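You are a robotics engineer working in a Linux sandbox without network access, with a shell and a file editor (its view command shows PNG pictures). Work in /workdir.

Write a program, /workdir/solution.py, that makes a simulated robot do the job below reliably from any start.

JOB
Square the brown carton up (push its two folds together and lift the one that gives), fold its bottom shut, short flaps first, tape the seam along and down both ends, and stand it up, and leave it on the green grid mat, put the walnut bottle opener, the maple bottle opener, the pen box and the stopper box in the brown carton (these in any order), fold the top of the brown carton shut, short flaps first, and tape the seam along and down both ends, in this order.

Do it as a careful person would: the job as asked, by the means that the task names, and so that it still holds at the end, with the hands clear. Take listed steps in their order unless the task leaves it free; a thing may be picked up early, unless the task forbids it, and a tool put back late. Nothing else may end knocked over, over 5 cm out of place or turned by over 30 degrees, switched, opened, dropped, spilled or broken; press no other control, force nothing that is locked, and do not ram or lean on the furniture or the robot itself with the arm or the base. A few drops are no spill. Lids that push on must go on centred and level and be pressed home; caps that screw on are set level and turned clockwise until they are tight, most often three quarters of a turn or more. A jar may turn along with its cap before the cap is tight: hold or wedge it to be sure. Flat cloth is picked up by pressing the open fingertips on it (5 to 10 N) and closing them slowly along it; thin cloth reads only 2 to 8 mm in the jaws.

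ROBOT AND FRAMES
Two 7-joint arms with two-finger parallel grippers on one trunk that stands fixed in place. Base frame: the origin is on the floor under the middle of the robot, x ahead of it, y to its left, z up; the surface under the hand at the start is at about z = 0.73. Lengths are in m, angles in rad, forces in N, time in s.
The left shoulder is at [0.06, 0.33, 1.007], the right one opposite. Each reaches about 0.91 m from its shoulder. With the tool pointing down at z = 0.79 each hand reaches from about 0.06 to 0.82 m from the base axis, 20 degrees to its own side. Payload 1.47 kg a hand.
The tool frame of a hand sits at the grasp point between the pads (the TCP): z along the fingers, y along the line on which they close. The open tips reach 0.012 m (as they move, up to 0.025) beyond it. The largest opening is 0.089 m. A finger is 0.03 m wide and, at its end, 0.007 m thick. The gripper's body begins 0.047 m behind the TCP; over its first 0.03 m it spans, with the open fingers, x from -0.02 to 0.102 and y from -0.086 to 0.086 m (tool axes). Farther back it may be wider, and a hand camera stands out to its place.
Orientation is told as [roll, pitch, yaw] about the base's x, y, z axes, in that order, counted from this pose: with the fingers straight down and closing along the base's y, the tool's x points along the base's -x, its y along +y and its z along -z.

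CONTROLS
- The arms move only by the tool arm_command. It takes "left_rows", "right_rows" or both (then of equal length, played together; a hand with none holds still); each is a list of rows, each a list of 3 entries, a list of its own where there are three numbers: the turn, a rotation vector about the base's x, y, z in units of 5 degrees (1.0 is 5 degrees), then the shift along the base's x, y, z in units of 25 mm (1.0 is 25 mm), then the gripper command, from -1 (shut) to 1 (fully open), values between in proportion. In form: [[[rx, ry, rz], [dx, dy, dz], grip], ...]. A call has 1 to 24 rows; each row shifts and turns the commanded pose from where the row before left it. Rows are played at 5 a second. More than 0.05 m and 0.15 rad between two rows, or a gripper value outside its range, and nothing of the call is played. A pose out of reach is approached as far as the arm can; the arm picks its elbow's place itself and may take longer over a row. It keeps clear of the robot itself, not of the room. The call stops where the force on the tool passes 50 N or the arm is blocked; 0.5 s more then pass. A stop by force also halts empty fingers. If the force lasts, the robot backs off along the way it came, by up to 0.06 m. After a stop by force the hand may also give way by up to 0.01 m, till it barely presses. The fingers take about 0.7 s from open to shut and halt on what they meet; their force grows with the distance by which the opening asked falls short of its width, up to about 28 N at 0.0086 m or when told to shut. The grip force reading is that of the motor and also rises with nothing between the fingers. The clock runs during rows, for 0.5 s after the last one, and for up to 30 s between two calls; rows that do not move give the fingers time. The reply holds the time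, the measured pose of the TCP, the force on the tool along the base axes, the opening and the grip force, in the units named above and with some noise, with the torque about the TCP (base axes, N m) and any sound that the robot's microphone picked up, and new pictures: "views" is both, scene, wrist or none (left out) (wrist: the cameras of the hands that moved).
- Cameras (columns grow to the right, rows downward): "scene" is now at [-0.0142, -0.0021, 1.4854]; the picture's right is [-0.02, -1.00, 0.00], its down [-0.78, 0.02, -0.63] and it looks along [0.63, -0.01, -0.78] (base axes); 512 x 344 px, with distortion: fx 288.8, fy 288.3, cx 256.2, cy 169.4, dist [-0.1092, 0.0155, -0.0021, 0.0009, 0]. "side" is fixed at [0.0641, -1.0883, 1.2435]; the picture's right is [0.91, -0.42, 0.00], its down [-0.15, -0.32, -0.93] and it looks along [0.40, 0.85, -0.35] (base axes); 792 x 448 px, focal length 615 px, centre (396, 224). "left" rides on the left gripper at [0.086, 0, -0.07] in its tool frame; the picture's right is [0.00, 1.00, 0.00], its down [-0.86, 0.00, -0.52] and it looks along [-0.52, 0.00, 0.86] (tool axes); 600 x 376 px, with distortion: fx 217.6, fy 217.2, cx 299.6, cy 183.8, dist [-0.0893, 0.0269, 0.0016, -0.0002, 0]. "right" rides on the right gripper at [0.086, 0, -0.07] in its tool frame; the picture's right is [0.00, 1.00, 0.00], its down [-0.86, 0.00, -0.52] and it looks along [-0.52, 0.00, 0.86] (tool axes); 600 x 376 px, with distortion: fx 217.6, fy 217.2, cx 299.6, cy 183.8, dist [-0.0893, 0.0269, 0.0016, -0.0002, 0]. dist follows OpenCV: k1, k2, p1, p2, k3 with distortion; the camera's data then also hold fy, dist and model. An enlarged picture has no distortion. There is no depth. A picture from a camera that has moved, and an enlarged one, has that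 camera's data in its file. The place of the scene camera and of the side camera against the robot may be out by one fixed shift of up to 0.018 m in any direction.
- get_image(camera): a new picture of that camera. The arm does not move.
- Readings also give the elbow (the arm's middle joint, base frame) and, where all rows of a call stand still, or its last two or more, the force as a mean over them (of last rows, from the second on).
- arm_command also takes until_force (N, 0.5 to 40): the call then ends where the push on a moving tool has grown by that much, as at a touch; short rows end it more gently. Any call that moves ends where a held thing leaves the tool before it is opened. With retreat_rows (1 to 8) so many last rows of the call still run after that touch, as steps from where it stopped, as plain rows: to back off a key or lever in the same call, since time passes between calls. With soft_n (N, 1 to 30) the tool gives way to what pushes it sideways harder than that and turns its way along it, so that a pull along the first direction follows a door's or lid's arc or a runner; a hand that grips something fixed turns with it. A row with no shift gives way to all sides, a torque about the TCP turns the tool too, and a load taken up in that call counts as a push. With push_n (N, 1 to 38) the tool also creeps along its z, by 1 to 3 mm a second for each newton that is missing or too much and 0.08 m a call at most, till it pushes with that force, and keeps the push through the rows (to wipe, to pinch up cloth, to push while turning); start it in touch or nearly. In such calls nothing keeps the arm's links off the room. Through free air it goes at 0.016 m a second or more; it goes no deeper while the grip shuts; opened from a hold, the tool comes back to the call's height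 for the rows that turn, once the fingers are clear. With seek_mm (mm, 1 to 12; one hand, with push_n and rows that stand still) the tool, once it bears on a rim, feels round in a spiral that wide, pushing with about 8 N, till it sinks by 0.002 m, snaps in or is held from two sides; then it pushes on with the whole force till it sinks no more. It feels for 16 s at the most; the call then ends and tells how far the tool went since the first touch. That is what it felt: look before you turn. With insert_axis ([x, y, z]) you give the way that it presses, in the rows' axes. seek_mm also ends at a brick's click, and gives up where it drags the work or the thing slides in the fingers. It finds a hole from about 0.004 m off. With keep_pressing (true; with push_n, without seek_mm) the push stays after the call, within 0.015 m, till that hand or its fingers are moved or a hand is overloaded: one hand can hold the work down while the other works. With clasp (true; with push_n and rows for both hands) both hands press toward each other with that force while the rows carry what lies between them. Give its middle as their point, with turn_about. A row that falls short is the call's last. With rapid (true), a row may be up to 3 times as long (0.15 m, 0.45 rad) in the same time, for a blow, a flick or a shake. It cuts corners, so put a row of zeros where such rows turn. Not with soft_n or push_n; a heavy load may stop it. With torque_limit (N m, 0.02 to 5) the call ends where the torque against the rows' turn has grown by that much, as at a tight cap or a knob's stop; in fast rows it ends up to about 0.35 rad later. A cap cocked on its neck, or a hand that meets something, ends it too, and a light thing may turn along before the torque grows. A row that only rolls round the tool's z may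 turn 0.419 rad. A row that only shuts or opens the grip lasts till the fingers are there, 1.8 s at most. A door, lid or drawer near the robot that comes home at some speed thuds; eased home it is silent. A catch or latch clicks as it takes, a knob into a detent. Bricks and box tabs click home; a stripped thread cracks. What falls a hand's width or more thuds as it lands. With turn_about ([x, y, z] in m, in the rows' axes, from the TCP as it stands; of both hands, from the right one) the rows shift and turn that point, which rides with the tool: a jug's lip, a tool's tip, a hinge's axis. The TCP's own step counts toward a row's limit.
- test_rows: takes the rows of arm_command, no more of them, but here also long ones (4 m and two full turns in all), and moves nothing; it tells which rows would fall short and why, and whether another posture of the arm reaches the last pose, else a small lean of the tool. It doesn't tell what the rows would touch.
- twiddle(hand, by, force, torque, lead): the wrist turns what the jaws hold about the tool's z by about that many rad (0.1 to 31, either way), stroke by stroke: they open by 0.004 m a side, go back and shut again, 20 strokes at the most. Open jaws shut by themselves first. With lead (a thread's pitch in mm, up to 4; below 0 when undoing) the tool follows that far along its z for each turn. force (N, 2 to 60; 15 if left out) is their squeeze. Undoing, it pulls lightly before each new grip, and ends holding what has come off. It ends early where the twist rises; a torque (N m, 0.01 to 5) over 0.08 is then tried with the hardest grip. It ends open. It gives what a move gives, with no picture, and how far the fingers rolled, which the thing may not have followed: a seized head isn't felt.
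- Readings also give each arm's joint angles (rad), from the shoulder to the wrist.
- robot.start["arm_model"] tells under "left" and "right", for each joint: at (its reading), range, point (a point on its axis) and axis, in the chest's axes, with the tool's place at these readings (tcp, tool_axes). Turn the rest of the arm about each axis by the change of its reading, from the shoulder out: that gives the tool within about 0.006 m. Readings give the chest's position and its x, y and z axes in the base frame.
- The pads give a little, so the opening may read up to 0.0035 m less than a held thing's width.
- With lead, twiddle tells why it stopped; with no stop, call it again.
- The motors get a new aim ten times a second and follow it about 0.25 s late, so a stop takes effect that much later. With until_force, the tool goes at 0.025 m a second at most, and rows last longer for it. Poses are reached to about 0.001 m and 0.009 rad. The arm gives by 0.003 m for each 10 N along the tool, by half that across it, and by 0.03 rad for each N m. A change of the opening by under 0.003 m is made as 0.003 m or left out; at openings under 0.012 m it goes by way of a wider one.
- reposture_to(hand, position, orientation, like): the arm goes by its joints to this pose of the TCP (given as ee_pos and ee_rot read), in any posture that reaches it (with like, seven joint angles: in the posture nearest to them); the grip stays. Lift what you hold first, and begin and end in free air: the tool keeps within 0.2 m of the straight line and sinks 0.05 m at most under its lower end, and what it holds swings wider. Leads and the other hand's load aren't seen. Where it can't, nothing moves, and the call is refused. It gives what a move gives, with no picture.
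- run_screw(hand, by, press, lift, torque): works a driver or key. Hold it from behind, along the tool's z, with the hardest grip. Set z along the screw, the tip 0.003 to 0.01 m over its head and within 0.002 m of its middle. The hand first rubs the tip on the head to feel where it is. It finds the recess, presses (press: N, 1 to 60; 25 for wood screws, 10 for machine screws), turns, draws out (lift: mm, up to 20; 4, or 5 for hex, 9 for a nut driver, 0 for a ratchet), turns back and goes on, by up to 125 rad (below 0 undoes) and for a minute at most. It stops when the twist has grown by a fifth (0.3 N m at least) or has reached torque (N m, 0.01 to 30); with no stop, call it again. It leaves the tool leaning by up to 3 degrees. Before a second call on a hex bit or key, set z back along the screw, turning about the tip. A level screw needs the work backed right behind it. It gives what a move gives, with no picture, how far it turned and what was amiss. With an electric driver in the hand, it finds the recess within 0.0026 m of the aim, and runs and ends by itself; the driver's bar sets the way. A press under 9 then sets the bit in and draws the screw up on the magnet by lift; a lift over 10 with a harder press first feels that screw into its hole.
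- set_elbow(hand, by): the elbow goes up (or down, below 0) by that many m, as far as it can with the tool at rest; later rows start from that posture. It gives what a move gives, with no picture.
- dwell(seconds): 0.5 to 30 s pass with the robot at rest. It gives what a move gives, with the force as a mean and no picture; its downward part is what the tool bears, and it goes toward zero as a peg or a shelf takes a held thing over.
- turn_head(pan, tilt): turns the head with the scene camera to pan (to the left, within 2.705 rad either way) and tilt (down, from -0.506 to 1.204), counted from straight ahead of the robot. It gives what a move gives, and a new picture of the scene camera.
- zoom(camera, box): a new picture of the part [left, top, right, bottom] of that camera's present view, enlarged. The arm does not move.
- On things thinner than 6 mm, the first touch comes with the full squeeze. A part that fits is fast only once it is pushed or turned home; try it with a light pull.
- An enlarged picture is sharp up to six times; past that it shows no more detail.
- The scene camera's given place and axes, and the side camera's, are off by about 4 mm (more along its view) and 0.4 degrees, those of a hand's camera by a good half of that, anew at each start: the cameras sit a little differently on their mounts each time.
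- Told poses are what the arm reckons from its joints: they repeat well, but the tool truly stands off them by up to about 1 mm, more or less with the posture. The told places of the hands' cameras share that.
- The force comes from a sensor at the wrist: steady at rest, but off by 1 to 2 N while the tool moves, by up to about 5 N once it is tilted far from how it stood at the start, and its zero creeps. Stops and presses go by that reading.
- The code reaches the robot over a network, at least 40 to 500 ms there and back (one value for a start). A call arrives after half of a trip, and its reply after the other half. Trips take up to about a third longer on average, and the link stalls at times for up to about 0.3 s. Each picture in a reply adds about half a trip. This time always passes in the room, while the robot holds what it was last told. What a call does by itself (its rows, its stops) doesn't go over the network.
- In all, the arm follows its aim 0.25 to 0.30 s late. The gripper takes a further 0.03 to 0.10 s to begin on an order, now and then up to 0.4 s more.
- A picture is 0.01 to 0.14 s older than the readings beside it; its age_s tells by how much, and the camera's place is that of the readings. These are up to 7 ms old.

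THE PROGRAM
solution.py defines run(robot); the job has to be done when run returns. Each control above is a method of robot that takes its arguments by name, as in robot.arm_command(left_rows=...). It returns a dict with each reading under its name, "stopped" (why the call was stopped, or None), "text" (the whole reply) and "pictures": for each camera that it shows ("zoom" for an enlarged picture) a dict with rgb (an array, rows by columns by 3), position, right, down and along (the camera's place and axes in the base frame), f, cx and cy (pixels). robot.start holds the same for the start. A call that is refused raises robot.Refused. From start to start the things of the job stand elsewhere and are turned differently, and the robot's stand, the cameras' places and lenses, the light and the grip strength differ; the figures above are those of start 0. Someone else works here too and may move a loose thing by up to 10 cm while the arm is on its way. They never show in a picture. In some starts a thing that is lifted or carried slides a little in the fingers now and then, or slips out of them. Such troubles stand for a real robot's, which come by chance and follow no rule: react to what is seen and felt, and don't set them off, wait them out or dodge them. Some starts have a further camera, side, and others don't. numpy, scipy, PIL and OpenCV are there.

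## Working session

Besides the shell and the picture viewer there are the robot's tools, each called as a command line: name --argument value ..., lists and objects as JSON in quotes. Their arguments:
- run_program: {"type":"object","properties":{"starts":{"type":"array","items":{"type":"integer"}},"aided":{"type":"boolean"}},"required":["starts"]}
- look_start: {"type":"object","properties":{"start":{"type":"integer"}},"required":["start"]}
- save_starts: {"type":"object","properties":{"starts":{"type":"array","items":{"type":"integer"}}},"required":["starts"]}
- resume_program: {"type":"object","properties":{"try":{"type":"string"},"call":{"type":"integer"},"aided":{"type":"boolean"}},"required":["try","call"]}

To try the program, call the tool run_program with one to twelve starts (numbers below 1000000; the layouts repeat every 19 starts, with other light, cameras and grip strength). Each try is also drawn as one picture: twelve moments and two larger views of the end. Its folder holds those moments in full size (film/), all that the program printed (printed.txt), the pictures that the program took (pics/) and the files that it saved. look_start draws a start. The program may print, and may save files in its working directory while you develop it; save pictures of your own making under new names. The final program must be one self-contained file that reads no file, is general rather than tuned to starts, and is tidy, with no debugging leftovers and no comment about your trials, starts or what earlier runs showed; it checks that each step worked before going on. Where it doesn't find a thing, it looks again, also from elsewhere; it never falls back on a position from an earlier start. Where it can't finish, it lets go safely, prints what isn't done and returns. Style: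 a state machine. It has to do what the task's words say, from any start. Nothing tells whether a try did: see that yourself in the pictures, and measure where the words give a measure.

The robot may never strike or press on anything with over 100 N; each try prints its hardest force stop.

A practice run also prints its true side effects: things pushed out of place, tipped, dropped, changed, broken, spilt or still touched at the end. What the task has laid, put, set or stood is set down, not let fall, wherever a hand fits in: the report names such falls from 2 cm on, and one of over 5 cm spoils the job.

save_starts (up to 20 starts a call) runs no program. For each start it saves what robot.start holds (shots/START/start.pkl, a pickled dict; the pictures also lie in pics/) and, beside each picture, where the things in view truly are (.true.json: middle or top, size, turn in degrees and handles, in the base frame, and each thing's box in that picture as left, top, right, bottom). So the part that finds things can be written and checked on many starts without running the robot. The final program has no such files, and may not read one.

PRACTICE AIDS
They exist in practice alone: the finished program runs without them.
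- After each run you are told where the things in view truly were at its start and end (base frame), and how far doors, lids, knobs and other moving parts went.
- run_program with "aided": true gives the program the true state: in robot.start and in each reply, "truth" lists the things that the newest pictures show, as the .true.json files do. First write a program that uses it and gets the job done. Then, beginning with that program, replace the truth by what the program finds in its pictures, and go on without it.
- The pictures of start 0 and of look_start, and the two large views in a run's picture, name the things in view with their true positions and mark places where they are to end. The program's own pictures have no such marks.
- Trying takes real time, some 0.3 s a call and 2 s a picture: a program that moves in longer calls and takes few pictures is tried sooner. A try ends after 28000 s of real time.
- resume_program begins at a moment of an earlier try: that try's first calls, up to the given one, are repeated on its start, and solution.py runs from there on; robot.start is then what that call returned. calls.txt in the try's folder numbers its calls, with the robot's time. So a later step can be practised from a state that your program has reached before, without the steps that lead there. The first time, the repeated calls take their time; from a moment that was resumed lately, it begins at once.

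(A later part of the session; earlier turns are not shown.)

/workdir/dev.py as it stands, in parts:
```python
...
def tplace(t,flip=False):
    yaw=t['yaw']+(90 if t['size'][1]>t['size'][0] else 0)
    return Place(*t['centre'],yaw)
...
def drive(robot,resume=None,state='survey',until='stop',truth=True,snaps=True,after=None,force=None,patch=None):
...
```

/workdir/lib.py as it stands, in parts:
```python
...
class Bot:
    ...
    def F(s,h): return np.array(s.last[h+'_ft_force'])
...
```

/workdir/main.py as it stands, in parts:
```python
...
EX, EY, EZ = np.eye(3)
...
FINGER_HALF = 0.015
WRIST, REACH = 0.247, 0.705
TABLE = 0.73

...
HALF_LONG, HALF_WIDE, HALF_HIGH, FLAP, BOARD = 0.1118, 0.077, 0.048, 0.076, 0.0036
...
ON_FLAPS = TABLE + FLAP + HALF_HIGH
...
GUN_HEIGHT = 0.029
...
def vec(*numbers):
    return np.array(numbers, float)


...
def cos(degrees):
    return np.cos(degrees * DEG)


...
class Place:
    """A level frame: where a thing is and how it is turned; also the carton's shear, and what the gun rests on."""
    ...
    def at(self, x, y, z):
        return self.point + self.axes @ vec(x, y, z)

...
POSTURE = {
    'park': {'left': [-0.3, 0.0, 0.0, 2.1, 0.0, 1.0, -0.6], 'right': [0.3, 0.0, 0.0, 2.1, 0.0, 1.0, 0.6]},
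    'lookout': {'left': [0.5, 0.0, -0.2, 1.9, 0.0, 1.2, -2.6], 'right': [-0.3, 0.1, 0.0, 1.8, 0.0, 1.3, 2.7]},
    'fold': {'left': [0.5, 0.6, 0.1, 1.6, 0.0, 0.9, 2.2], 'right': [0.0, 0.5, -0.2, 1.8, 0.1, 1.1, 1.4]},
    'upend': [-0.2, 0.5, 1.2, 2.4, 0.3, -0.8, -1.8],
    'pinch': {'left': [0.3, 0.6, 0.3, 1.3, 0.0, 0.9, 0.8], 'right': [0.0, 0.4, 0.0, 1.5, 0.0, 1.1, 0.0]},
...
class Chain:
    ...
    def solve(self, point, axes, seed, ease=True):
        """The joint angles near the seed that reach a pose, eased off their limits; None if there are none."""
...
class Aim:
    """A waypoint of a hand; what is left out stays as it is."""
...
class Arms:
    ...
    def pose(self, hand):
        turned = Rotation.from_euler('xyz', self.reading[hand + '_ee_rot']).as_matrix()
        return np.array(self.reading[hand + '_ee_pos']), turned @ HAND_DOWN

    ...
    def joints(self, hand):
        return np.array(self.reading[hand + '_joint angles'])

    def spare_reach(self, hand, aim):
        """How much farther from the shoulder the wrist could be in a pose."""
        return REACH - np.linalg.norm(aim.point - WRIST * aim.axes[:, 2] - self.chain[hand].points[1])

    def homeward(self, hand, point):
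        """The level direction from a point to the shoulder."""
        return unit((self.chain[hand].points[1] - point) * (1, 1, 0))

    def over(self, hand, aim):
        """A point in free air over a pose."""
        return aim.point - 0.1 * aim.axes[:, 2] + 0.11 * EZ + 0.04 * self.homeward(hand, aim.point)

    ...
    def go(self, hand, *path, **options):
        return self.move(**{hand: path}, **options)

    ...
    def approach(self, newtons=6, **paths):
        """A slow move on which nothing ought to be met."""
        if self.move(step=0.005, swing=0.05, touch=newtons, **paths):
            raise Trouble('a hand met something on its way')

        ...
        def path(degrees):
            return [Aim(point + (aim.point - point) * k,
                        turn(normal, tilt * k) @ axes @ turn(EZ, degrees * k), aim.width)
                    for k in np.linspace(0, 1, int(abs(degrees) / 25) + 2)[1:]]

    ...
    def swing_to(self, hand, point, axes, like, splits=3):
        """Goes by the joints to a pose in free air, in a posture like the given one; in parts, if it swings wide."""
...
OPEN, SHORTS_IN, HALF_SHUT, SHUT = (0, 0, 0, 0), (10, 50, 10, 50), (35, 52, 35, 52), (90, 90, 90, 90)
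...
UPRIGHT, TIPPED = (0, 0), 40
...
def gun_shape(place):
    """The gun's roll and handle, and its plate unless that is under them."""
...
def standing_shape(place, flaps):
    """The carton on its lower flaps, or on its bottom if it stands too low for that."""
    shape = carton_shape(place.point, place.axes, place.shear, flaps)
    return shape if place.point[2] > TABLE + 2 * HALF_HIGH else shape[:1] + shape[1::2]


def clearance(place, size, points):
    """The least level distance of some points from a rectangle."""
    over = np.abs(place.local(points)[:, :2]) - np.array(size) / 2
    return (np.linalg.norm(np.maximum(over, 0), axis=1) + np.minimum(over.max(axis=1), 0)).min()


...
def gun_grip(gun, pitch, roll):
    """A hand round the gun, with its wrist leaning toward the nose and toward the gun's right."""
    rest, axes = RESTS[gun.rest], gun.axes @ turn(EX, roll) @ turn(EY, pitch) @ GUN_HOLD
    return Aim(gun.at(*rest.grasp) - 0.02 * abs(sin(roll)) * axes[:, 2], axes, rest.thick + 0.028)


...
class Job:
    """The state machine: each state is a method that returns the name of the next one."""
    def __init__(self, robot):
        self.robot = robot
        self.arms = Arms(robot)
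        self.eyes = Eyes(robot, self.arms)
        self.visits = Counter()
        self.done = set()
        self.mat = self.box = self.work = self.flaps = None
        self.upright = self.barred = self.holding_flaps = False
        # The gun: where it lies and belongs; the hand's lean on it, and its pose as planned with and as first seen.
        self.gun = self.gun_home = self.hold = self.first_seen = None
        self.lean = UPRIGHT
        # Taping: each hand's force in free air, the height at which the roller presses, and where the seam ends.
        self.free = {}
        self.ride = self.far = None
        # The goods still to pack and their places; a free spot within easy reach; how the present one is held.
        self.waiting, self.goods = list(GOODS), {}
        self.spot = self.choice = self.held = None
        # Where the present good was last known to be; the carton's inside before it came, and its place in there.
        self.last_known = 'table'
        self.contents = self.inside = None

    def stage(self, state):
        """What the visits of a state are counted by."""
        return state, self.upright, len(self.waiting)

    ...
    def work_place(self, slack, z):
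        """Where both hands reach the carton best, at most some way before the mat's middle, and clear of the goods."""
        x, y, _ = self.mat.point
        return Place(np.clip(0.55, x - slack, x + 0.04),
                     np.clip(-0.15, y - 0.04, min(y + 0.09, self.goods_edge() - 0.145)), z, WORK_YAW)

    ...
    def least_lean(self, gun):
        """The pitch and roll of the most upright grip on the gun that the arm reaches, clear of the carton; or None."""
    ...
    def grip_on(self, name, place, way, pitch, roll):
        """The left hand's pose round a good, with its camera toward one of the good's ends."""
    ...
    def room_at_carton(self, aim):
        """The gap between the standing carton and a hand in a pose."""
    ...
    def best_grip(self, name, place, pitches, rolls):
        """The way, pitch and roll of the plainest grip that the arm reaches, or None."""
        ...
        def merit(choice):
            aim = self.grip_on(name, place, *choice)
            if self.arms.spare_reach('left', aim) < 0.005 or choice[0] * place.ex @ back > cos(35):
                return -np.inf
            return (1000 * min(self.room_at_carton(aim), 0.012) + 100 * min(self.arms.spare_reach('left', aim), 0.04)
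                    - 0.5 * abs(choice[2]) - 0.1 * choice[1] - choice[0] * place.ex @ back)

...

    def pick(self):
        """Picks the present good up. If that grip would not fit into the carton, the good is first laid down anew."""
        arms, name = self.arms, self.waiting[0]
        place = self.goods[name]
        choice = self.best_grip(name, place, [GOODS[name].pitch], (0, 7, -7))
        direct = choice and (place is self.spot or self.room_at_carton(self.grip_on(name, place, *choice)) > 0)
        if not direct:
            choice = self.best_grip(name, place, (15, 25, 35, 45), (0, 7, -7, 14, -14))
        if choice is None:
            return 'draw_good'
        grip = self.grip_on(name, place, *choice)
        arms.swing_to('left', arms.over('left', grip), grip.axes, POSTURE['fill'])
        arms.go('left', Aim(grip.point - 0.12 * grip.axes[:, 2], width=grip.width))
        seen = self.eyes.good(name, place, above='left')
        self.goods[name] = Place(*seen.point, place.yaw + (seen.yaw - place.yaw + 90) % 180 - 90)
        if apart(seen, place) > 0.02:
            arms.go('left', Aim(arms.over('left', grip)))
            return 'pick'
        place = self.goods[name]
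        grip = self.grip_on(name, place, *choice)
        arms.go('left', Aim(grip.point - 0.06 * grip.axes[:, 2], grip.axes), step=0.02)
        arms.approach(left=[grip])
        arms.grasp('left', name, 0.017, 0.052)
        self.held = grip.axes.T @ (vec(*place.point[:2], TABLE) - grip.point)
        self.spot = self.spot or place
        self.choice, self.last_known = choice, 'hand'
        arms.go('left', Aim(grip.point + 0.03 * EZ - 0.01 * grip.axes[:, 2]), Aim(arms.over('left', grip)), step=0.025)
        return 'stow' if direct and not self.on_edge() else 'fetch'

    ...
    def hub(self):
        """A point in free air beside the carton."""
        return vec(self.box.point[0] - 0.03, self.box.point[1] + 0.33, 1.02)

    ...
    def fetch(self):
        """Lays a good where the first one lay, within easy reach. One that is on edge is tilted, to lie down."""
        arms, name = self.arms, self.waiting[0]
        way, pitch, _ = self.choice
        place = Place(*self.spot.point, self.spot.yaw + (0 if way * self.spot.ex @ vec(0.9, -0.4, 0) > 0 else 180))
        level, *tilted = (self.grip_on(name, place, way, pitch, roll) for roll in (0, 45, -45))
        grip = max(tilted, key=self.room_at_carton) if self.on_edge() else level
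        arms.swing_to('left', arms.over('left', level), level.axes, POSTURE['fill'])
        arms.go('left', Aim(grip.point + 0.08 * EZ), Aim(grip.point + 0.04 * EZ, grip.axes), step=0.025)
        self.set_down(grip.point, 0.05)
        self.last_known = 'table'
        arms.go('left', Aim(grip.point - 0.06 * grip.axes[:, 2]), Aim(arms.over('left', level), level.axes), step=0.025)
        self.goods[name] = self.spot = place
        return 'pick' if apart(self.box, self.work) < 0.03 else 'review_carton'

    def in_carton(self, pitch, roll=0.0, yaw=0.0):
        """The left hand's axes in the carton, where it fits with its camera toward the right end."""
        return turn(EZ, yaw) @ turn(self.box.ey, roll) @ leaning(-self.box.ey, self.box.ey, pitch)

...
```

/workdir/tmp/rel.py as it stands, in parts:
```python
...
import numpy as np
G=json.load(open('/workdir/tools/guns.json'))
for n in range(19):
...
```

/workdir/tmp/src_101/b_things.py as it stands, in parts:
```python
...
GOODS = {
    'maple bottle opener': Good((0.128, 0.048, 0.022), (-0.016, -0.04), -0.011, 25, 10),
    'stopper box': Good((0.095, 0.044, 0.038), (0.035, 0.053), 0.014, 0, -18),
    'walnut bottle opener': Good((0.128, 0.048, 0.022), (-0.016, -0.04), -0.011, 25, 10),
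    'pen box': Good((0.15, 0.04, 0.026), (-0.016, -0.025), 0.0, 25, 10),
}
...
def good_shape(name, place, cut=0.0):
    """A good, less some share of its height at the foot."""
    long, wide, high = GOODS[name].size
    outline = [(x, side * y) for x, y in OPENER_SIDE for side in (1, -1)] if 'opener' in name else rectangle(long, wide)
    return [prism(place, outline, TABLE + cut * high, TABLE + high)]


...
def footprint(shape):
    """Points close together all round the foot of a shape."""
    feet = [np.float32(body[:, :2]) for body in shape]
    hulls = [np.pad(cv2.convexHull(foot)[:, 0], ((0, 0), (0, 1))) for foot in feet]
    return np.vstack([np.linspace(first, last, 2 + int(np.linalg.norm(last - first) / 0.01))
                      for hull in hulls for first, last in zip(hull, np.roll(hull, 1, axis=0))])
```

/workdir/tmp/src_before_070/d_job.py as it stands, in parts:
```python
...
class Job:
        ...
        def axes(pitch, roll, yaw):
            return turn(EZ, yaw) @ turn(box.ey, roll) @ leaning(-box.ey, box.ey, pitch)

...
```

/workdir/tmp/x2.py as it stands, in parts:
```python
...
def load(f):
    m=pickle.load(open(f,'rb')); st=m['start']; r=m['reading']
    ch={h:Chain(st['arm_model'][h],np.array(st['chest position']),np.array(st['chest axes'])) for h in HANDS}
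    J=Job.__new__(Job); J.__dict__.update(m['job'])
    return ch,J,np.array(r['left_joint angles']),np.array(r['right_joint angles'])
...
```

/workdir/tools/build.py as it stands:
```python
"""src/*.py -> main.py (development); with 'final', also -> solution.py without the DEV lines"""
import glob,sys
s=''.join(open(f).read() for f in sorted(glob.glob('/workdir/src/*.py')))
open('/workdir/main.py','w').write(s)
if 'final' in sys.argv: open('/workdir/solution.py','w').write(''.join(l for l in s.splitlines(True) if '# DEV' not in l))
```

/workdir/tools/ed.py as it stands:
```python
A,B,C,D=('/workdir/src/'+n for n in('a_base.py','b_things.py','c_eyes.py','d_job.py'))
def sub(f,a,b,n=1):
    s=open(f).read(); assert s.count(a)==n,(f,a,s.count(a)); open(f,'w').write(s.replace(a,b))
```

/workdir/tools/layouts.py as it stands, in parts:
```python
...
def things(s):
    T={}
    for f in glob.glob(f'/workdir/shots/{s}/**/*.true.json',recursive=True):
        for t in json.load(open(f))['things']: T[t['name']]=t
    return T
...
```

```bash
cd /workdir && sed -n 88,175p src/b_things.py; cat > tmp/gaps.py <<'E'
import sys,json; sys.path[:0]=['/workdir','/workdir/tools']
from layouts import things
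from dev import *
from itertools import combinations
for n in range(19):
    T=things(n); P={k:tplace(T[k]) for k in GOODS}; F={k:footprint(good_shape(k,P[k])) for k in GOODS}
    g=sorted(round(1000*np.linalg.norm(F[a][:,None]-F[b][None],axis=2).min()) for a,b in combinations(GOODS,2))
    m=T['green grid mat']['top']
    print(n,g[:3],'edge',round(1000*(min(F[k][:,1].min() for k in F)-m[1])),'front',round(1000*(min(F[k][:,0].min() for k in F)-m[0])),'left',round(1000*(max(F[k][:,1].max() for k in F)-m[1])))
E
python3 tmp/gaps.py
```

```text
        inward = vec(along[1], -along[0], 0)
        board = np.array([first, last, last - BOARD * inward, first - BOARD * inward])
        walls += [board + high * EZ, board - high * EZ]
        board = board + 0.003 * np.outer([1, -1, -1, 1], along)
        for hinge, way in ((high, cos(angle) * EZ + sin(angle) * inward), (-high, -EZ)):
            bodies.append(np.vstack([board, board + FLAP * way]) + hinge * EZ)
    return [middle + body @ axes.T for body in (np.vstack(walls), *bodies)]


def lying_shape(place):
    """The carton on one of its long walls; its place is under the middle of that wall."""
    middle = place.at(0, -0.075 * cos(place.shear), BOARD + 0.075 * sin(place.shear))
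    return carton_shape(middle, np.column_stack([EZ, place.ey, -place.ex]), place.shear, OPEN)


def standing_shape(place, flaps):
    """The carton on its lower flaps, or on its bottom if it stands too low for that."""
    shape = carton_shape(place.point, place.axes, place.shear, flaps)
    return shape if place.point[2] > TABLE + 2 * HALF_HIGH else shape[:1] + shape[1::2]


def clearance(place, size, points):
    """The least level distance of some points from a rectangle."""
    over = np.abs(place.local(points)[:, :2]) - np.array(size) / 2
    return (np.linalg.norm(np.maximum(over, 0), axis=1) + np.minimum(over.max(axis=1), 0)).min()


def apart(first, second):
    """How far two places of a thing are apart, a turn counted by the way that its ends go; the ends are alike."""
    return np.linalg.norm((first.point - second.point)[:2]) + 0.08 * abs(sin(first.yaw - second.yaw))


def gun_moved(first, second):
    way = max(np.linalg.norm(first.at(x, 0, 0) - second.at(x, 0, 0)) for x in (-0.08, 0.08))
    return way > 0.03 or first.rest != second.rest


def gun_grip(gun, pitch, roll):
    """A hand round the gun, with its wrist leaning toward the nose and toward the gun's right."""
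    rest, axes = RESTS[gun.rest], gun.axes @ turn(EX, roll) @ turn(EY, pitch) @ GUN_HOLD
    return Aim(gun.at(*rest.grasp) - 0.02 * abs(sin(roll)) * axes[:, 2], axes, rest.thick + 0.028)


def gun_posture(gun):
    """Joint angles for a grip on the gun. The wrist can follow a large turn of it only one way round."""
    *arm, roll = POSTURE['gun']
    return [*arm, roll if cos(gun.yaw) > cos(35) else roll - gun.yaw % 360 * DEG]


def footprint(shape):
    """Points close together all round the foot of a shape."""
    feet = [np.float32(body[:, :2]) for body in shape]
    hulls = [np.pad(cv2.convexHull(foot)[:, 0], ((0, 0), (0, 1))) for foot in feet]
    return np.vstack([np.linspace(first, last, 2 + int(np.linalg.norm(last - first) / 0.01))
                      for hull in hulls for first, last in zip(hull, np.roll(hull, 1, axis=0))])
0 [52, 56, 66] edge 222 front -142 left 504
1 [43, 47, 89] edge 224 front -123 left 509
2 [17, 43, 46] edge 213 front -129 left 460
3 [19, 19, 47] edge 240 front -130 left 391
4 [27, 46, 90] edge 240 front -169 left 452
5 [23, 49, 50] edge 236 front -153 left 468
6 [26, 50, 61] edge 210 front -107 left 515
7 [32, 45, 68] edge 218 front -167 left 492
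8 [28, 80, 92] edge 197 front -138 left 499
9 [26, 35, 59] edge 226 front -130 left 454
10 [33, 38, 47] edge 222 front -122 left 452
11 [58, 61, 65] edge 241 front -157 left 457
12 [46, 59, 65] edge 240 front -129 left 460
13 [56, 72, 95] edge 228 front -158 left 466
14 [21, 80, 81] edge 219 front -76 left 468
15 [25, 28, 44] edge 240 front -129 left 441
16 [53, 167, 173] edge 192 front -146 left 540
17 [37, 41, 68] edge 190 front -167 left 408
18 [40, 43, 82] edge 196 front -156 left 476
```

```bash
cd /workdir && cat > tmp/exp_near.py <<'E'
import sys; sys.path.insert(0,'/workdir')
from dev import *
def after(job):
    arms=job.arms; name='maple bottle opener'
    for x,y,yaw,pitch in((0.42,0.33,0,25),(0.40,0.33,0,25),(0.38,0.33,0,25),(0.36,0.33,0,25),(0.38,0.25,-15,25),(0.36,0.33,0,10),(0.34,0.33,0,0),(0.36,0.25,40,25),(0.36,0.4,-40,25)):
        g=job.grip_on(name,Place(x,y,0.74,yaw),1,pitch,0); g=Aim(g.point+0.035*EZ,g.axes,g.width)
        print('\n',x,y,yaw,pitch,end=': ')
        try:
            arms.swing_to('left',arms.over('left',g),g.axes,POSTURE['fill']); 
            print('over %.3f %.2f'%(arms.spare_reach('left',Aim(arms.over('left',g),g.axes)),arms.joints('left')[3]),end=' ')
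            for b in(0.12,0.06,0):
                a=Aim(g.point-b*g.axes[:,2],g.axes); arms.go('left',a)
                print('| %.3f %.2f miss %.3f'%(arms.spare_reach('left',a),arms.joints('left')[3],np.linalg.norm(arms.pose('left')[0]-a.point)),end=' ')
            arms.go('left',Aim(arms.over('left',g)))
        except (Trouble,job.robot.Refused) as e: print('TROUBLE',str(e)[:150],end='')
        arms.swing_to('left',job.hub(),job.in_carton(30),POSTURE['fill'])
E
cat > solution.py <<'E'
import sys; sys.path[:0]=['/workdir','/workdir/tmp']
from dev import *
import exp_near
def run(robot): drive(robot,resume='/workdir/runs/104_start258/m172_pick.pkl',until='pick',snaps=False,after=exp_near.after)
E
```

```text
(no output)
```

resume_program --try "104_start258" --call 172 --aided true

```text
start 258: the program ran to its end; ended at 508 s after 50 calls; force stops 0; side effects: none; picture: runs/105_start258/film.png
truly, at the start (base frame, m): brown carton middle [0.538, 0.015, 0.732], turned -90.0 degrees; green grid mat top [0.538, -0.06, 0.73], turned -90.0 degrees; walnut bottle opener middle [0.473, 0.205, 0.741], turned -90.0 degrees; brown carton inside top [0.496, 0.015, 0.808], turned -90.0 degrees; maple bottle opener middle [0.619, 0.257, 0.741], turned -126.0 degrees; pen box middle [0.458, 0.369, 0.743], turned -96.0 degrees; stopper box middle [0.756, 0.285, 0.749], turned -48.0 degrees; brown carton back bottom flap middle [0.452, -0.135, 0.741], turned to 0.0 degrees (shut 90.0, open 0.0); brown carton right bottom flap middle [0.456, -0.17, 0.734], turned to -0.0 degrees (shut 90.0, open 0.0); brown carton back wall middle [0.538, -0.135, 0.741], turned to 178.0 degrees (shut 90.0, open 0.0); brown carton front bottom flap middle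 [0.452, 0.015, 0.732], turned to 0.0 degrees (shut 90.0, open 0.0); brown carton back top flap middle [0.624, -0.135, 0.741], turned to 0.0 degrees (shut 90.0, open 0.0); brown carton left bottom flap middle [0.456, 0.05, 0.738], turned to 0.0 degrees (shut 90.0, open 0.0); brown carton left wall middle [0.538, 0.05, 0.738], turned to 2.0 degrees (shut 90.0, open 0.0); brown carton front top flap middle [0.624, 0.015, 0.732], turned to 0.0 degrees (shut 90.0, open 0.0); brown carton left top flap middle [0.62, 0.05, 0.738], turned to 0.0 degrees (shut 90.0, open 0.0)
truly, at the end (base frame, m): brown carton middle [0.625, -0.082, 0.78], turned -75.0 degrees; green grid mat top [0.538, -0.06, 0.73], turned -90.0 degrees; walnut bottle opener middle [0.473, 0.205, 0.741], turned -90.0 degrees; brown carton inside top [0.551, -0.102, 0.738], turned -75.0 degrees; maple bottle opener middle [0.619, 0.257, 0.741], turned -126.0 degrees; pen box middle [0.458, 0.369, 0.743], turned -96.0 degrees; stopper box middle [0.756, 0.285, 0.749], turned -48.0 degrees; brown carton left top flap middle [0.522, 0.007, 0.862], turned to -1.1 degrees (shut 90.0, open 0.0); brown carton left wall middle [0.522, 0.006, 0.78], turned to 89.9 degrees (shut 90.0, open 0.0); brown carton front top flap middle [0.625, -0.082, 0.866], turned to 0.0 degrees (shut 90.0, open 0.0); brown carton back top flap middle [0.477, -0.121, 0.866], turned to 0.7 degrees (shut 90.0, open 0.0); brown carton left bottom flap middle [0.532, -0.031, 0.735], turned to 89.7 degrees (shut 90.0, open 0.0); brown carton back wall middle [0.476, -0.121, 0.78], turned to 90.1 degrees (shut 90.0, open 0.0); brown carton front bottom flap middle [0.588, -0.092, 0.732], turned to 90.1 degrees (shut 90.0, open 0.0); brown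 carton back bottom flap middle [0.513, -0.112, 0.732], turned to 90.0 degrees (shut 90.0, open 0.0)
truly, parts that move: brown carton back bottom flap turns from 90 (shut) to 0 (open) degrees: 0 at the start, -13.1 to 90.3 on the way, 90 at the end; brown carton right bottom flap turns from 90 (shut) to 0 (open) degrees: -0 at the start, -0.1 to 91 on the way, 89.8 at the end; brown carton back wall turns from 90 (shut) to 0 (open) degrees: 178 at the start, 45.9 to 178 on the way, 90.1 at the end; brown carton front bottom flap turns from 90 (shut) to 0 (open) degrees: 0 at the start, 0 to 90.3 on the way, 90.1 at the end; brown carton back top flap turns from 90 (shut) to 0 (open) degrees: 0 at the start, 0 to 2.1 on the way, 0.7 at the end; brown carton left bottom flap turns from 90 (shut) to 0 (open) degrees: 0 at the start, -0.3 to 91.3 on the way, 89.7 at the end; brown carton left wall turns from 90 (shut) to 0 (open) degrees: 2 at the start, 2 to 134.1 on the way, 89.9 at the end; brown carton front top flap turns from 90 (shut) to 0 (open) degrees: 0 at the start, -1.1 to 3.6 on the way, 0 at the end

 0.42 0.33 0 25: over 0.443 2.94 | 0.485 3.12 miss 0.001 | 0.485 3.12 miss 0.002 | 0.470 3.04 miss 0.001 
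 0.4 0.33 0 25: over 0.454 2.96 | 0.501 3.16 miss 0.001 TROUBLE the left hand fell short by 0.044 m
 0.38 0.33 0 25: over 0.464 2.98 | 0.517 3.14 miss 0.001 | 0.523 3.14 miss 0.000 | 0.510 3.01 miss 0.001 
 0.36 0.33 0 25: over 0.473 3.00 | 0.532 3.16 miss 0.001 TROUBLE the left hand fell short by 0.048 m
 0.38 0.25 -15 25: over 0.460 2.97 | 0.509 3.10 miss 0.000 | 0.514 3.09 miss 0.001 | 0.500 2.99 miss 0.000 
 0.36 0.33 0 10: over 0.404 2.77 | 0.439 2.94 miss 0.000 | 0.457 3.02 miss 0.001 | 0.461 3.04 miss 0.001 
 0.34 0.33 0 0: over 0.372 2.65 | 0.396 2.78 miss 0.001 | 0.421 2.88 miss 0.001 | 0.434 2.95 miss 0.001 
 0.36 0.25 40 25: over 0.399 2.76 | 0.424 2.88 miss 0.001 | 0.441 2.96 miss 0.002 | 0.445 2.94 miss 0.001 
 0.36 0.4 -40 25: over 0.404 2.77 | 0.430 2.91 miss 0.001 | 0.447 2.99 miss 0.001 | 0.451 2.99 miss 0.001 real 56
```

```bash
cd /workdir && grep -n "    def good" -A22 src/c_eyes.py; grep -n "def good_shape" -A12 src/b_things.py; grep -n "self.spot\|self.choice" src/d_job.py
```

```text
280:    def good(self, name, guess, span=(0.12, 0.12), **hands):
281-        """A good. On the mat its sides take on the mat's colour, so its top alone is tried too."""
282-        turns = range(0, 360, 9) if 'opener' in name else range(-90, 90, 6)
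283-        views = self.views(good_shape(name, guess), max(span) - 0.03, **hands)
284-        return self.seek(name, views, guess, span, turns, partial(good_shape, name), name,
285-                         [[0], [0.95]], [0.001], DIM).place
286-
287-    def gun(self, guess, span=(0.12, 0.12), rests=tuple(RESTS), **hands):
288-        """The tape gun on the table, and what it rests on."""
289-        def lying(place, rest):
290-            return Place(*place.point[:2], TABLE + GUN_HEIGHT, place.yaw, rest=rests[round(rest)])
291-
292-        def shape_at(place, rest):
293-            return gun_shape(lying(place, rest))
294-
295-        views = self.views(gun_shape(guess), max(0.03, max(span) - 0.06), **hands)
296-        place, form, *_ = self.seek(GUN, views, guess, span, range(-180, 180, 6), shape_at, GUN,
297-                                    [[rest] for rest in range(len(rests))], [0.001], DIM)
298-        return lying(place, *form)
299-
300-    def gun_in_hand(self):
301-        """Where the handle shows the right hand to be on the gun: x, y and z, then its pitch and yaw."""
302-        point, axes = self.arms.pose('right')
64:def good_shape(name, place, cut=0.0):
65-    """A good, less some share of its height at the foot."""
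66-    long, wide, high = GOODS[name].size
67-    outline = [(x, side * y) for x, y in OPENER_SIDE for side in (1, -1)] if 'opener' in name else rectangle(long, wide)
68-    return [prism(place, outline, TABLE + cut * high, TABLE + high)]
69-
70-
71-def gun_shape(place):
72-    """The gun's roll and handle, and its plate unless that is under them."""
73-    rolled, raised, *_ = RESTS[place.rest]
74-    axes = place.axes @ turn(EY, -raised) @ turn(EX, rolled)
75-    roll = [(0.036 + 0.054 * cos(angle), 0.009 + 0.054 * sin(angle)) for angle in range(0, 360, 15)]
76-    bodies = [np.array([(x, y, z) for z in levels for x, y in outline]) @ axes.T for outline, levels in
41:        self.spot = self.choice = self.held = None
840:        direct = choice and (place is self.spot or self.room_at_carton(self.grip_on(name, place, *choice)) > 0)
859:        self.spot = self.spot or place
860:        self.choice, self.last_known = choice, 'hand'
893:        way, pitch, _ = self.choice
894:        place = Place(*self.spot.point, self.spot.yaw + (0 if way * self.spot.ex @ vec(0.9, -0.4, 0) > 0 else 180))
902:        self.goods[name] = self.spot = place
987:        self.choice = 1, pitch, 0
```

```bash
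cd /workdir && tools/py - <<'E'
import sys; sys.path.insert(0,'/workdir/tools')
from ed import *
sub(A,"WRIST, REACH = 0.247, 0.705\n","# How far the wrist is behind the TCP, and its least and greatest distance from the shoulder.\nWRIST, FOLDED, REACH = 0.247, 0.225, 0.705\n")
sub(A,'''    def homeward(self, hand, point):''','''    def leeway(self, hand, aim):
        """How far the arm stays from being stretched out or folded up, on the last of its way to a grip."""
        spare = [self.spare_reach(hand, Aim(aim.point - back * aim.axes[:, 2], aim.axes)) for back in (0, 0.06, 0.12)]
        return min(*spare, REACH - FOLDED - max(spare))

    def homeward(self, hand, point):''')
sub(D,'''        # The goods still to pack and their places; a free spot within easy reach; how the present one is held.
        self.waiting, self.goods = list(GOODS), {}
        self.spot = self.choice = self.held = None
''','''        # The goods still to pack and their places; where one was last laid down; how the present one is held.
        self.waiting, self.goods = list(GOODS), {}
        self.spot = self.pitch = self.held = None
''')
sub(D,'''            if self.arms.spare_reach('left', aim) < 0.005 or choice[0] * place.ex @ back > cos(35):
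                return -np.inf
            return (1000 * min(self.room_at_carton(aim), 0.012) + 100 * min(self.arms.spare_reach('left', aim), 0.04)
''','''            leeway = self.arms.leeway('left', aim)
            if leeway < 0.003 or choice[0] * place.ex @ back > cos(35):
                return -np.inf
            return (1000 * min(self.room_at_carton(aim), 0.012) + 100 * min(leeway, 0.04)
''')
sub(D,'''    def pick(self):
''','''    def neighbours(self):
        """The outlines of the carton and of the goods that wait behind the present one."""
        shapes = [good_shape(name, self.goods[name]) for name in self.waiting[1:]]
        return np.vstack([footprint(shape) for shape in (*shapes, standing_shape(self.box, OPEN)[:1])])

    def free_spot(self):
        """A clear place at which the held good can be laid down, and then be gripped as the carton needs it."""
        name, others = self.waiting[0], self.neighbours()
        long, wide, _ = GOODS[name].size

        def merit(place):
            gap = min(clearance(place, (long, wide), others), clearance(place, (0.05, wide + 0.02), others))
            if gap < 0.005:
                return gap - 1
            grips = [self.grip_on(name, place, 1, pitch, 0) for pitch in (self.pitch, GOODS[name].pitch)]
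            room = min(min(self.room_at_carton(grip), self.arms.leeway('left', grip)) for grip in grips)
            return (min(room, 0.04) + min(gap, 0.03) - 0.03 * np.linalg.norm(place.point - self.hub())
                    - 0.0001 * abs(place.yaw + 45))

        grid = product(np.arange(-0.08, 0.13, 0.02), np.arange(0.26, 0.45, 0.02), range(-105, 46, 30))
        return max((Place(*self.mat.at(x, y, 0), yaw) for x, y, yaw in grid), key=merit)

    def pick(self):
''')
sub(D,"(15, 25, 35, 45), (0, 7, -7, 14, -14))","range(5, 46, 10), (0, 7, -7, 14, -14))")
sub(D,'''        arms.go('left', Aim(grip.point - 0.06 * grip.axes[:, 2], grip.axes), step=0.02)
        arms.approach(left=[grip])
''','''        # The fingers open less beside a close neighbour, and at every other try, in case one has come there unseen.
        gap = clearance(place, (0.07, GOODS[name].size[1]), self.neighbours())
        if gap < 0.022 or self.visits[self.stage('review_goods')] % 2:
            grip.width -= 0.011
        arms.go('left', Aim(grip.point - 0.06 * grip.axes[:, 2], grip.axes, grip.width), step=0.02)
        arms.approach(left=[grip])
''')
sub(D,'''        self.spot = self.spot or place
        self.choice, self.last_known = choice, 'hand'
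''','''        self.pitch, self.last_known = choice[1], 'hand'
''')
sub(D,'''        """Lays a good where the first one lay, within easy reach. One that is on edge is tilted, to lie down."""
        arms, name = self.arms, self.waiting[0]
        way, pitch, _ = self.choice
        place = Place(*self.spot.point, self.spot.yaw + (0 if way * self.spot.ex @ vec(0.9, -0.4, 0) > 0 else 180))
        level, *tilted = (self.grip_on(name, place, way, pitch, roll) for roll in (0, 45, -45))
''','''        """Lays a good down within easy reach. One that is on edge is tilted, to lie down."""
        arms, name, place = self.arms, self.waiting[0], self.free_spot()
        level, *tilted = (self.grip_on(name, place, 1, self.pitch, roll) for roll in (0, 45, -45))
''')
sub(D,"        self.choice = 1, pitch, 0\n","        self.pitch = pitch\n")
E
python3 tools/build.py; awk 'length>120' src/*.py
cat > tools/rnd.py <<'E'
"""random goods layouts: is there a grip, a spot and a joint solution?"""
import sys,pickle,time,collections; sys.path[:0]=['/workdir','/workdir/tools']
from main import *
S=pickle.load(open('/workdir/shots/0/start.pkl','rb'))
class R: start=S
rng=np.random.default_rng(int(sys.argv[1])); C=collections.Counter(); ex=collections.defaultdict(list); tt=[]
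SL=[(-0.065,0.265),(-0.065,0.385),(0.065,0.315),(0.17,0.315)]
def ok(J,g):
    ch=J.arms.chain['left']; q=ch.solve(J.arms.over('left',g),g.axes,np.array(POSTURE['fill']))
    if q is None: return 'over'
    for b in(0.12,0.06,0):
        q=ch.solve(g.point-b*g.axes[:,2],g.axes,q,ease=False)
        if q is None: return 'down'
for it in range(int(sys.argv[2])):
    J=Job(R); J.mat=Place(rng.choice([.488,.538,.538,.588,.638]),rng.choice([-.26,-.21,-.16,-.11,-.06]),TABLE,0)
    names=['walnut bottle opener','maple bottle opener','pen box','stopper box']
    if rng.random()<0.4: rng.shuffle(names)
    F=[]; tries=0
    for n,s in zip(names,SL):
        while tries<500:
            tries+=1
            p=Place(*J.mat.at(*(s+rng.uniform(-0.11,0.11,2)),0),rng.uniform(-180,180)); f=footprint(good_shape(n,p)); l=f-J.mat.point*(1,1,0)
            if l[:,0].min()<-0.17 or l[:,1].min()<0.19 or l[:,1].max()>0.54 or np.hypot(p.point[0]-.06,p.point[1]-.33)>0.83: continue
            if all(np.linalg.norm(f[:,None]-g[None],axis=2).min()>0.015 for g in F): break
        F.append(f); J.goods[n]=p
    if tries>=500: continue
    J.box=J.work=J.work_place(0.042,TABLE+HALF_HIGH+0.002); C['layouts']+=1
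    while J.waiting:
        n=J.waiting[0]; p=J.goods[n]; tag=f"mat {J.mat.point[:2]} {n[:3]} {p.point[:2].round(3)} {p.yaw:.0f}"
        def note(k,more=''): C[k]+=1; ex[k].append(tag+' '+str(more))
        c=J.best_grip(n,p,[GOODS[n].pitch],(0,7,-7)); d=c and J.room_at_carton(J.grip_on(n,p,*c))>0
        if not d: c=J.best_grip(n,p,range(5,46,10),(0,7,-7,14,-14))
        if c is None: note('draw')
        else:
            g=J.grip_on(n,p,*c); r=ok(J,g)
            if r: note('ik '+r,c)
            if J.room_at_carton(g)<0: note('room',(c,round(J.room_at_carton(g),3)))
            if not d:
                C['fetch']+=1; J.pitch=c[1]; t=time.time(); s=J.free_spot(); tt.append(time.time()-t); gap=clearance(s,GOODS[n].size[:2],J.neighbours())
                c2=J.best_grip(n,s,[GOODS[n].pitch],(0,7,-7)); m=f"-> {s.point[:2].round(2)} {s.yaw} p{J.pitch}"
                if gap<0.005: note('spot gap',m)
                elif gap<0.015: note('spot tight',m)
                if c2 is None or J.room_at_carton(J.grip_on(n,s,*c2))<0: note('spot bad',m)
                elif ok(J,J.grip_on(n,s,*c2)) or ok(J,J.grip_on(n,s,1,J.pitch,0)): note('spot ik',m)
        J.waiting.pop(0)
print(dict(C),'spot time %.2f'%np.mean(tt))
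for k,v in ex.items():
    print(k); print('\n'.join('   '+x for x in v[:int(sys.argv[3])]))
E
time OMP_NUM_THREADS=1 python3 tools/rnd.py 0 200 7
```

```text
{'layouts': 200, 'fetch': 92, 'room': 3, 'spot tight': 1, 'draw': 12, 'ik over': 1} spot time 0.13
room
   mat [ 0.538 -0.21 ] sto [0.554 0.015] 3 ((1, 35, -14), np.float64(-0.002))
   mat [ 0.538 -0.21 ] wal [0.548 0.008] 8 ((1, 25, -14), np.float64(-0.003))
   mat [ 0.488 -0.26 ] sto [ 0.557 -0.025] 4 ((-1, 5, 14), np.float64(-0.007))
spot tight
   mat [ 0.538 -0.21 ] map [0.795 0.096] 92 -> [0.56 0.11] -45 p15
draw
   mat [ 0.638 -0.16 ] map [0.847 0.093] 59 
   mat [ 0.638 -0.16 ] sto [0.871 0.193] -83 
   mat [ 0.588 -0.16 ] sto [0.848 0.107] 101 
   mat [ 0.588 -0.16 ] map [0.85  0.215] 96 
   mat [ 0.538 -0.16 ] sto [0.816 0.097] 58 
   mat [ 0.638 -0.26 ] wal [0.855 0.094] 45 
   mat [ 0.638 -0.06 ] sto [0.874 0.355] -93 
ik over
   mat [ 0.538 -0.26 ] sto [0.665 0.055] -169 (1, 0, 0)
real	0m22.264s
user	0m20.771s
sys	0m0.174s
```

```bash
cd /workdir && (OMP_NUM_THREADS=1 python3 tools/rnd.py 1 700 5 > tmp/r1.txt &  OMP_NUM_THREADS=1 python3 tools/dry.py 2>&1 | cut -c1-250; wait; cat tmp/r1.txt)
```

```text
0 [ 0.55 -0.15] 48 [] 
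1 [ 0.55 -0.15] 48 [] 
2 [ 0.596 -0.192] 51 ['drag', 'fetch sto'] square:1168 lreach -0.003; square:1171 lreach 0.007; square:1207 lreach -0.003; square:1212 lreach 0.003; upend:1244 lreach 0.003; upend:1247 lreach 0.005; last_end:1586 lreach 0.006; leave_seam:1616 lreach 
3 [ 0.55 -0.15] 51 ['drag'] 
4 [ 0.55 -0.1 ] 52 ['fetch map'] 
5 [ 0.55 -0.15] 48 [] 
6 [ 0.55 -0.15] 50 ['fetch sto'] 
7 [ 0.596 -0.15 ] 49 ['drag'] 
8 [ 0.55 -0.15] 49 [] 
9 [ 0.55  -0.179] 49 ['drag'] 
10 [ 0.528 -0.1  ] 52 ['drag'] 
11 [ 0.55 -0.1 ] 51 [] picksto:1784 lreach 0.005
12 [ 0.55 -0.17] 52 ['fetch sto'] 
13 [ 0.55 -0.15] 50 ['fetch sto'] 
14 [ 0.55 -0.15] 49 ['drag'] 
15 [ 0.55 -0.15] 50 ['fetch sto'] 
16 [ 0.55 -0.15] 51 ['drag', 'fetch sto'] pickpen:1784 lreach 0.006
17 [ 0.55  -0.165] 48 [] 
18 [ 0.596 -0.15 ] 50 ['fetch pen'] 
{'layouts': 700, 'fetch': 301, 'ik over': 6, 'draw': 40, 'spot tight': 1, 'room': 5} spot time 0.14
ik over
   mat [ 0.538 -0.26 ] sto [0.713 0.05 ] 15 (-1, 0, 7)
   mat [ 0.638 -0.26 ] sto [0.716 0.048] -168 (1, 0, 7)
   mat [ 0.488 -0.26 ] sto [ 0.432 -0.023] -173 (1, 0, 7)
   mat [ 0.588 -0.26 ] wal [0.538 0.008] -163 (1, 5, 14)
   mat [ 0.638 -0.26 ] sto [ 0.639 -0.013] 5 (-1, 5, 14)
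draw
   mat [ 0.638 -0.16 ] sto [0.861 0.228] -91 
   mat [ 0.588 -0.26 ] pen [0.854 0.126] 90 
   mat [ 0.588 -0.21 ] pen [0.866 0.15 ] 106 
   mat [ 0.588 -0.21 ] sto [0.86  0.114] -73 
   mat [ 0.538 -0.21 ] sto [0.815 0.173] 77 
spot tight
   mat [ 0.638 -0.26 ] sto [0.718 0.043] 124 -> [0.56 0.18] -15 p15
room
   mat [ 0.588 -0.26 ] wal [ 0.593 -0.023] -179 ((-1, 5, -14), np.float64(-0.008))
   mat [ 0.538 -0.21 ] pen [0.571 0.023] -171 ((1, 5, 14), np.float64(-0.0))
   mat [ 0.538 -0.21 ] pen [0.611 0.004] 1 ((1, 15, -14), np.float64(-0.012))
   mat [ 0.538 -0.26 ] sto [ 0.583 -0.006] 177 ((-1, 5, -14), np.float64(-0.008))
   mat [ 0.638 -0.26 ] sto [ 0.639 -0.013] 5 ((-1, 5, 14), np.float64(-0.009))
```

```bash
cd /workdir && sed -i 's/WRIST, FOLDED, REACH = 0.247, 0.225, 0.705/WRIST, FOLDED, REACH = 0.247, 0.217, 0.705/' src/a_base.py && python3 tools/build.py && grep -n "UPRIGHT\b.*=\|^TIPPED\|^GUN_HOLD" src/*.py | head -4; cat > tools/rndgun.py <<'E'
import sys,pickle,json,collections; sys.path[:0]=['/workdir','/workdir/tools']
from main import *
from layouts import things
from dev import tplace
S=pickle.load(open('/workdir/shots/0/start.pkl','rb'))
class R: start=S
G=json.load(open('/workdir/tools/guns.json'))
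def info(J,g):
    J.gun=J.gun_home=g; o=[]
    for slack,z in((0.06,ON_FLAPS),(0.042,TABLE+HALF_HIGH+0.002)):
        J.box=J.work_place(slack,z); u=gun_grip(g,*UPRIGHT)
        o.append((J.least_lean(g),round(J.room_at_carton(u),3),round(J.arms.spare_reach('right',u),3),round(clearance(J.box,(0.16,0.23),footprint(gun_shape(g))),3)))
    return o
for n in range(19):
    T=things(n); J=Job(R); J.mat=Place(*T['green grid mat']['top'],0); J.goods={k:tplace(T[k]) for k in GOODS}
    print(n,str(info(J,Place(*G[str(n)]))).replace('np.float64',''))
rng=np.random.default_rng(0); bad=0; N=0
for it in range(400):
    J.mat=Place(rng.choice([.488,.538,.538,.588,.638]),rng.choice([-.26,-.21,-.16,-.11,-.06]),TABLE,0); J.goods={'pen box':Place(*J.mat.at(0,0.25,0),0)}
    d=vec(rng.uniform(-0.03,0.14),rng.uniform(-0.37,-0.245),GUN_HEIGHT); g=Place(*J.mat.at(*d),rng.uniform(-35,35))
    if np.hypot(g.point[0]-.06,g.point[1]+.33)>0.73: continue
    o=info(J,g); N+=1
    if any(x[0]!=UPRIGHT or x[3]<0.012 for x in o):
        bad+=1
        if bad<12: print(J.mat.point[:2],d[:2].round(3),round(g.yaw),str(o).replace('np.float64',''))
print(bad,N)
E
python3 tools/rndgun.py
```

```text
src/b_things.py:8:GUN_HOLD = tool(-EZ, -EX)
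src/b_things.py:9:UPRIGHT, TIPPED = (0, 0), 40
0 [((0, 0), (0.187), (0.078), (0.201)), ((0, 0), (0.187), (0.078), (0.201))]
1 [((0, 0), (0.239), (0.148), (0.234)), ((0, 0), (0.239), (0.148), (0.234))]
2 [((0, 0), (0.207), (0.098), (0.214)), ((0, 0), (0.203), (0.098), (0.209))]
3 [((0, 0), (0.052), (0.23), (0.06)), ((0, 0), (0.052), (0.23), (0.06))]
4 [((0, 0), (0.084), (0.255), (0.091)), ((0, 0), (0.084), (0.255), (0.091))]
5 [((0, 0), (0.185), (0.21), (0.193)), ((0, 0), (0.185), (0.21), (0.193))]
6 [((0, 0), (0.125), (0.258), (0.149)), ((0, 0), (0.125), (0.258), (0.149))]
7 [((0, 0), (0.088), (0.163), (0.12)), ((0, 0), (0.084), (0.163), (0.125))]
8 [((0, 0), (0.111), (0.152), (0.111)), ((0, 0), (0.111), (0.152), (0.111))]
9 [((0, 0), (0.183), (0.202), (0.2)), ((0, 0), (0.183), (0.202), (0.2))]
10 [((0, 0), (0.074), (0.309), (0.081)), ((0, 0), (0.074), (0.309), (0.081))]
11 [((0, 0), (0.087), (0.254), (0.095)), ((0, 0), (0.087), (0.254), (0.095))]
12 [((0, 0), (0.218), (0.184), (0.226)), ((0, 0), (0.218), (0.184), (0.226))]
13 [((0, 0), (0.112), (0.197), (0.113)), ((0, 0), (0.112), (0.197), (0.113))]
14 [((0, 0), (0.181), (0.196), (0.148)), ((0, 0), (0.181), (0.196), (0.148))]
15 [((0, 0), (0.192), (0.169), (0.2)), ((0, 0), (0.192), (0.169), (0.2))]
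16 [((0, 0), (0.136), (0.236), (0.182)), ((0, 0), (0.136), (0.236), (0.182))]
17 [((0, 0), (0.169), (0.216), (0.177)), ((0, 0), (0.169), (0.216), (0.177))]
18 [((0, 0), (0.173), (0.139), (0.19)), ((0, 0), (0.169), (0.139), (0.186))]
[ 0.638 -0.26 ] [ 0.117 -0.247] 32 [((-10, 0), (0.214), (0.015), (0.182)), ((-10, 0), (0.21), (0.015), (0.175))]
[ 0.638 -0.16 ] [ 0.125 -0.365] 23 [((-10, 0), (0.249), (0.011), (0.229)), ((-10, 0), (0.244), (0.011), (0.223))]
[ 0.638 -0.16 ] [ 0.131 -0.331] 18 [((-10, 0), (0.215), (0.02), (0.205)), ((-10, 0), (0.21), (0.02), (0.197))]
[ 0.638 -0.06 ] [ 0.089 -0.257] -34 [((10, 0), (0.003), (0.097), (0.022)), ((10, 0), (-0.002), (0.097), (0.017))]
[ 0.488 -0.11 ] [-0.013 -0.261] 32 [((0, 0), (0.08), (0.323), (0.011)), ((0, 0), (0.08), (0.323), (0.011))]
[ 0.588 -0.06 ] [ 0.013 -0.246] -32 [((10, 0), (0.002), (0.223), (0.017)), ((10, 0), (0.002), (0.223), (0.017))]
6 394
```

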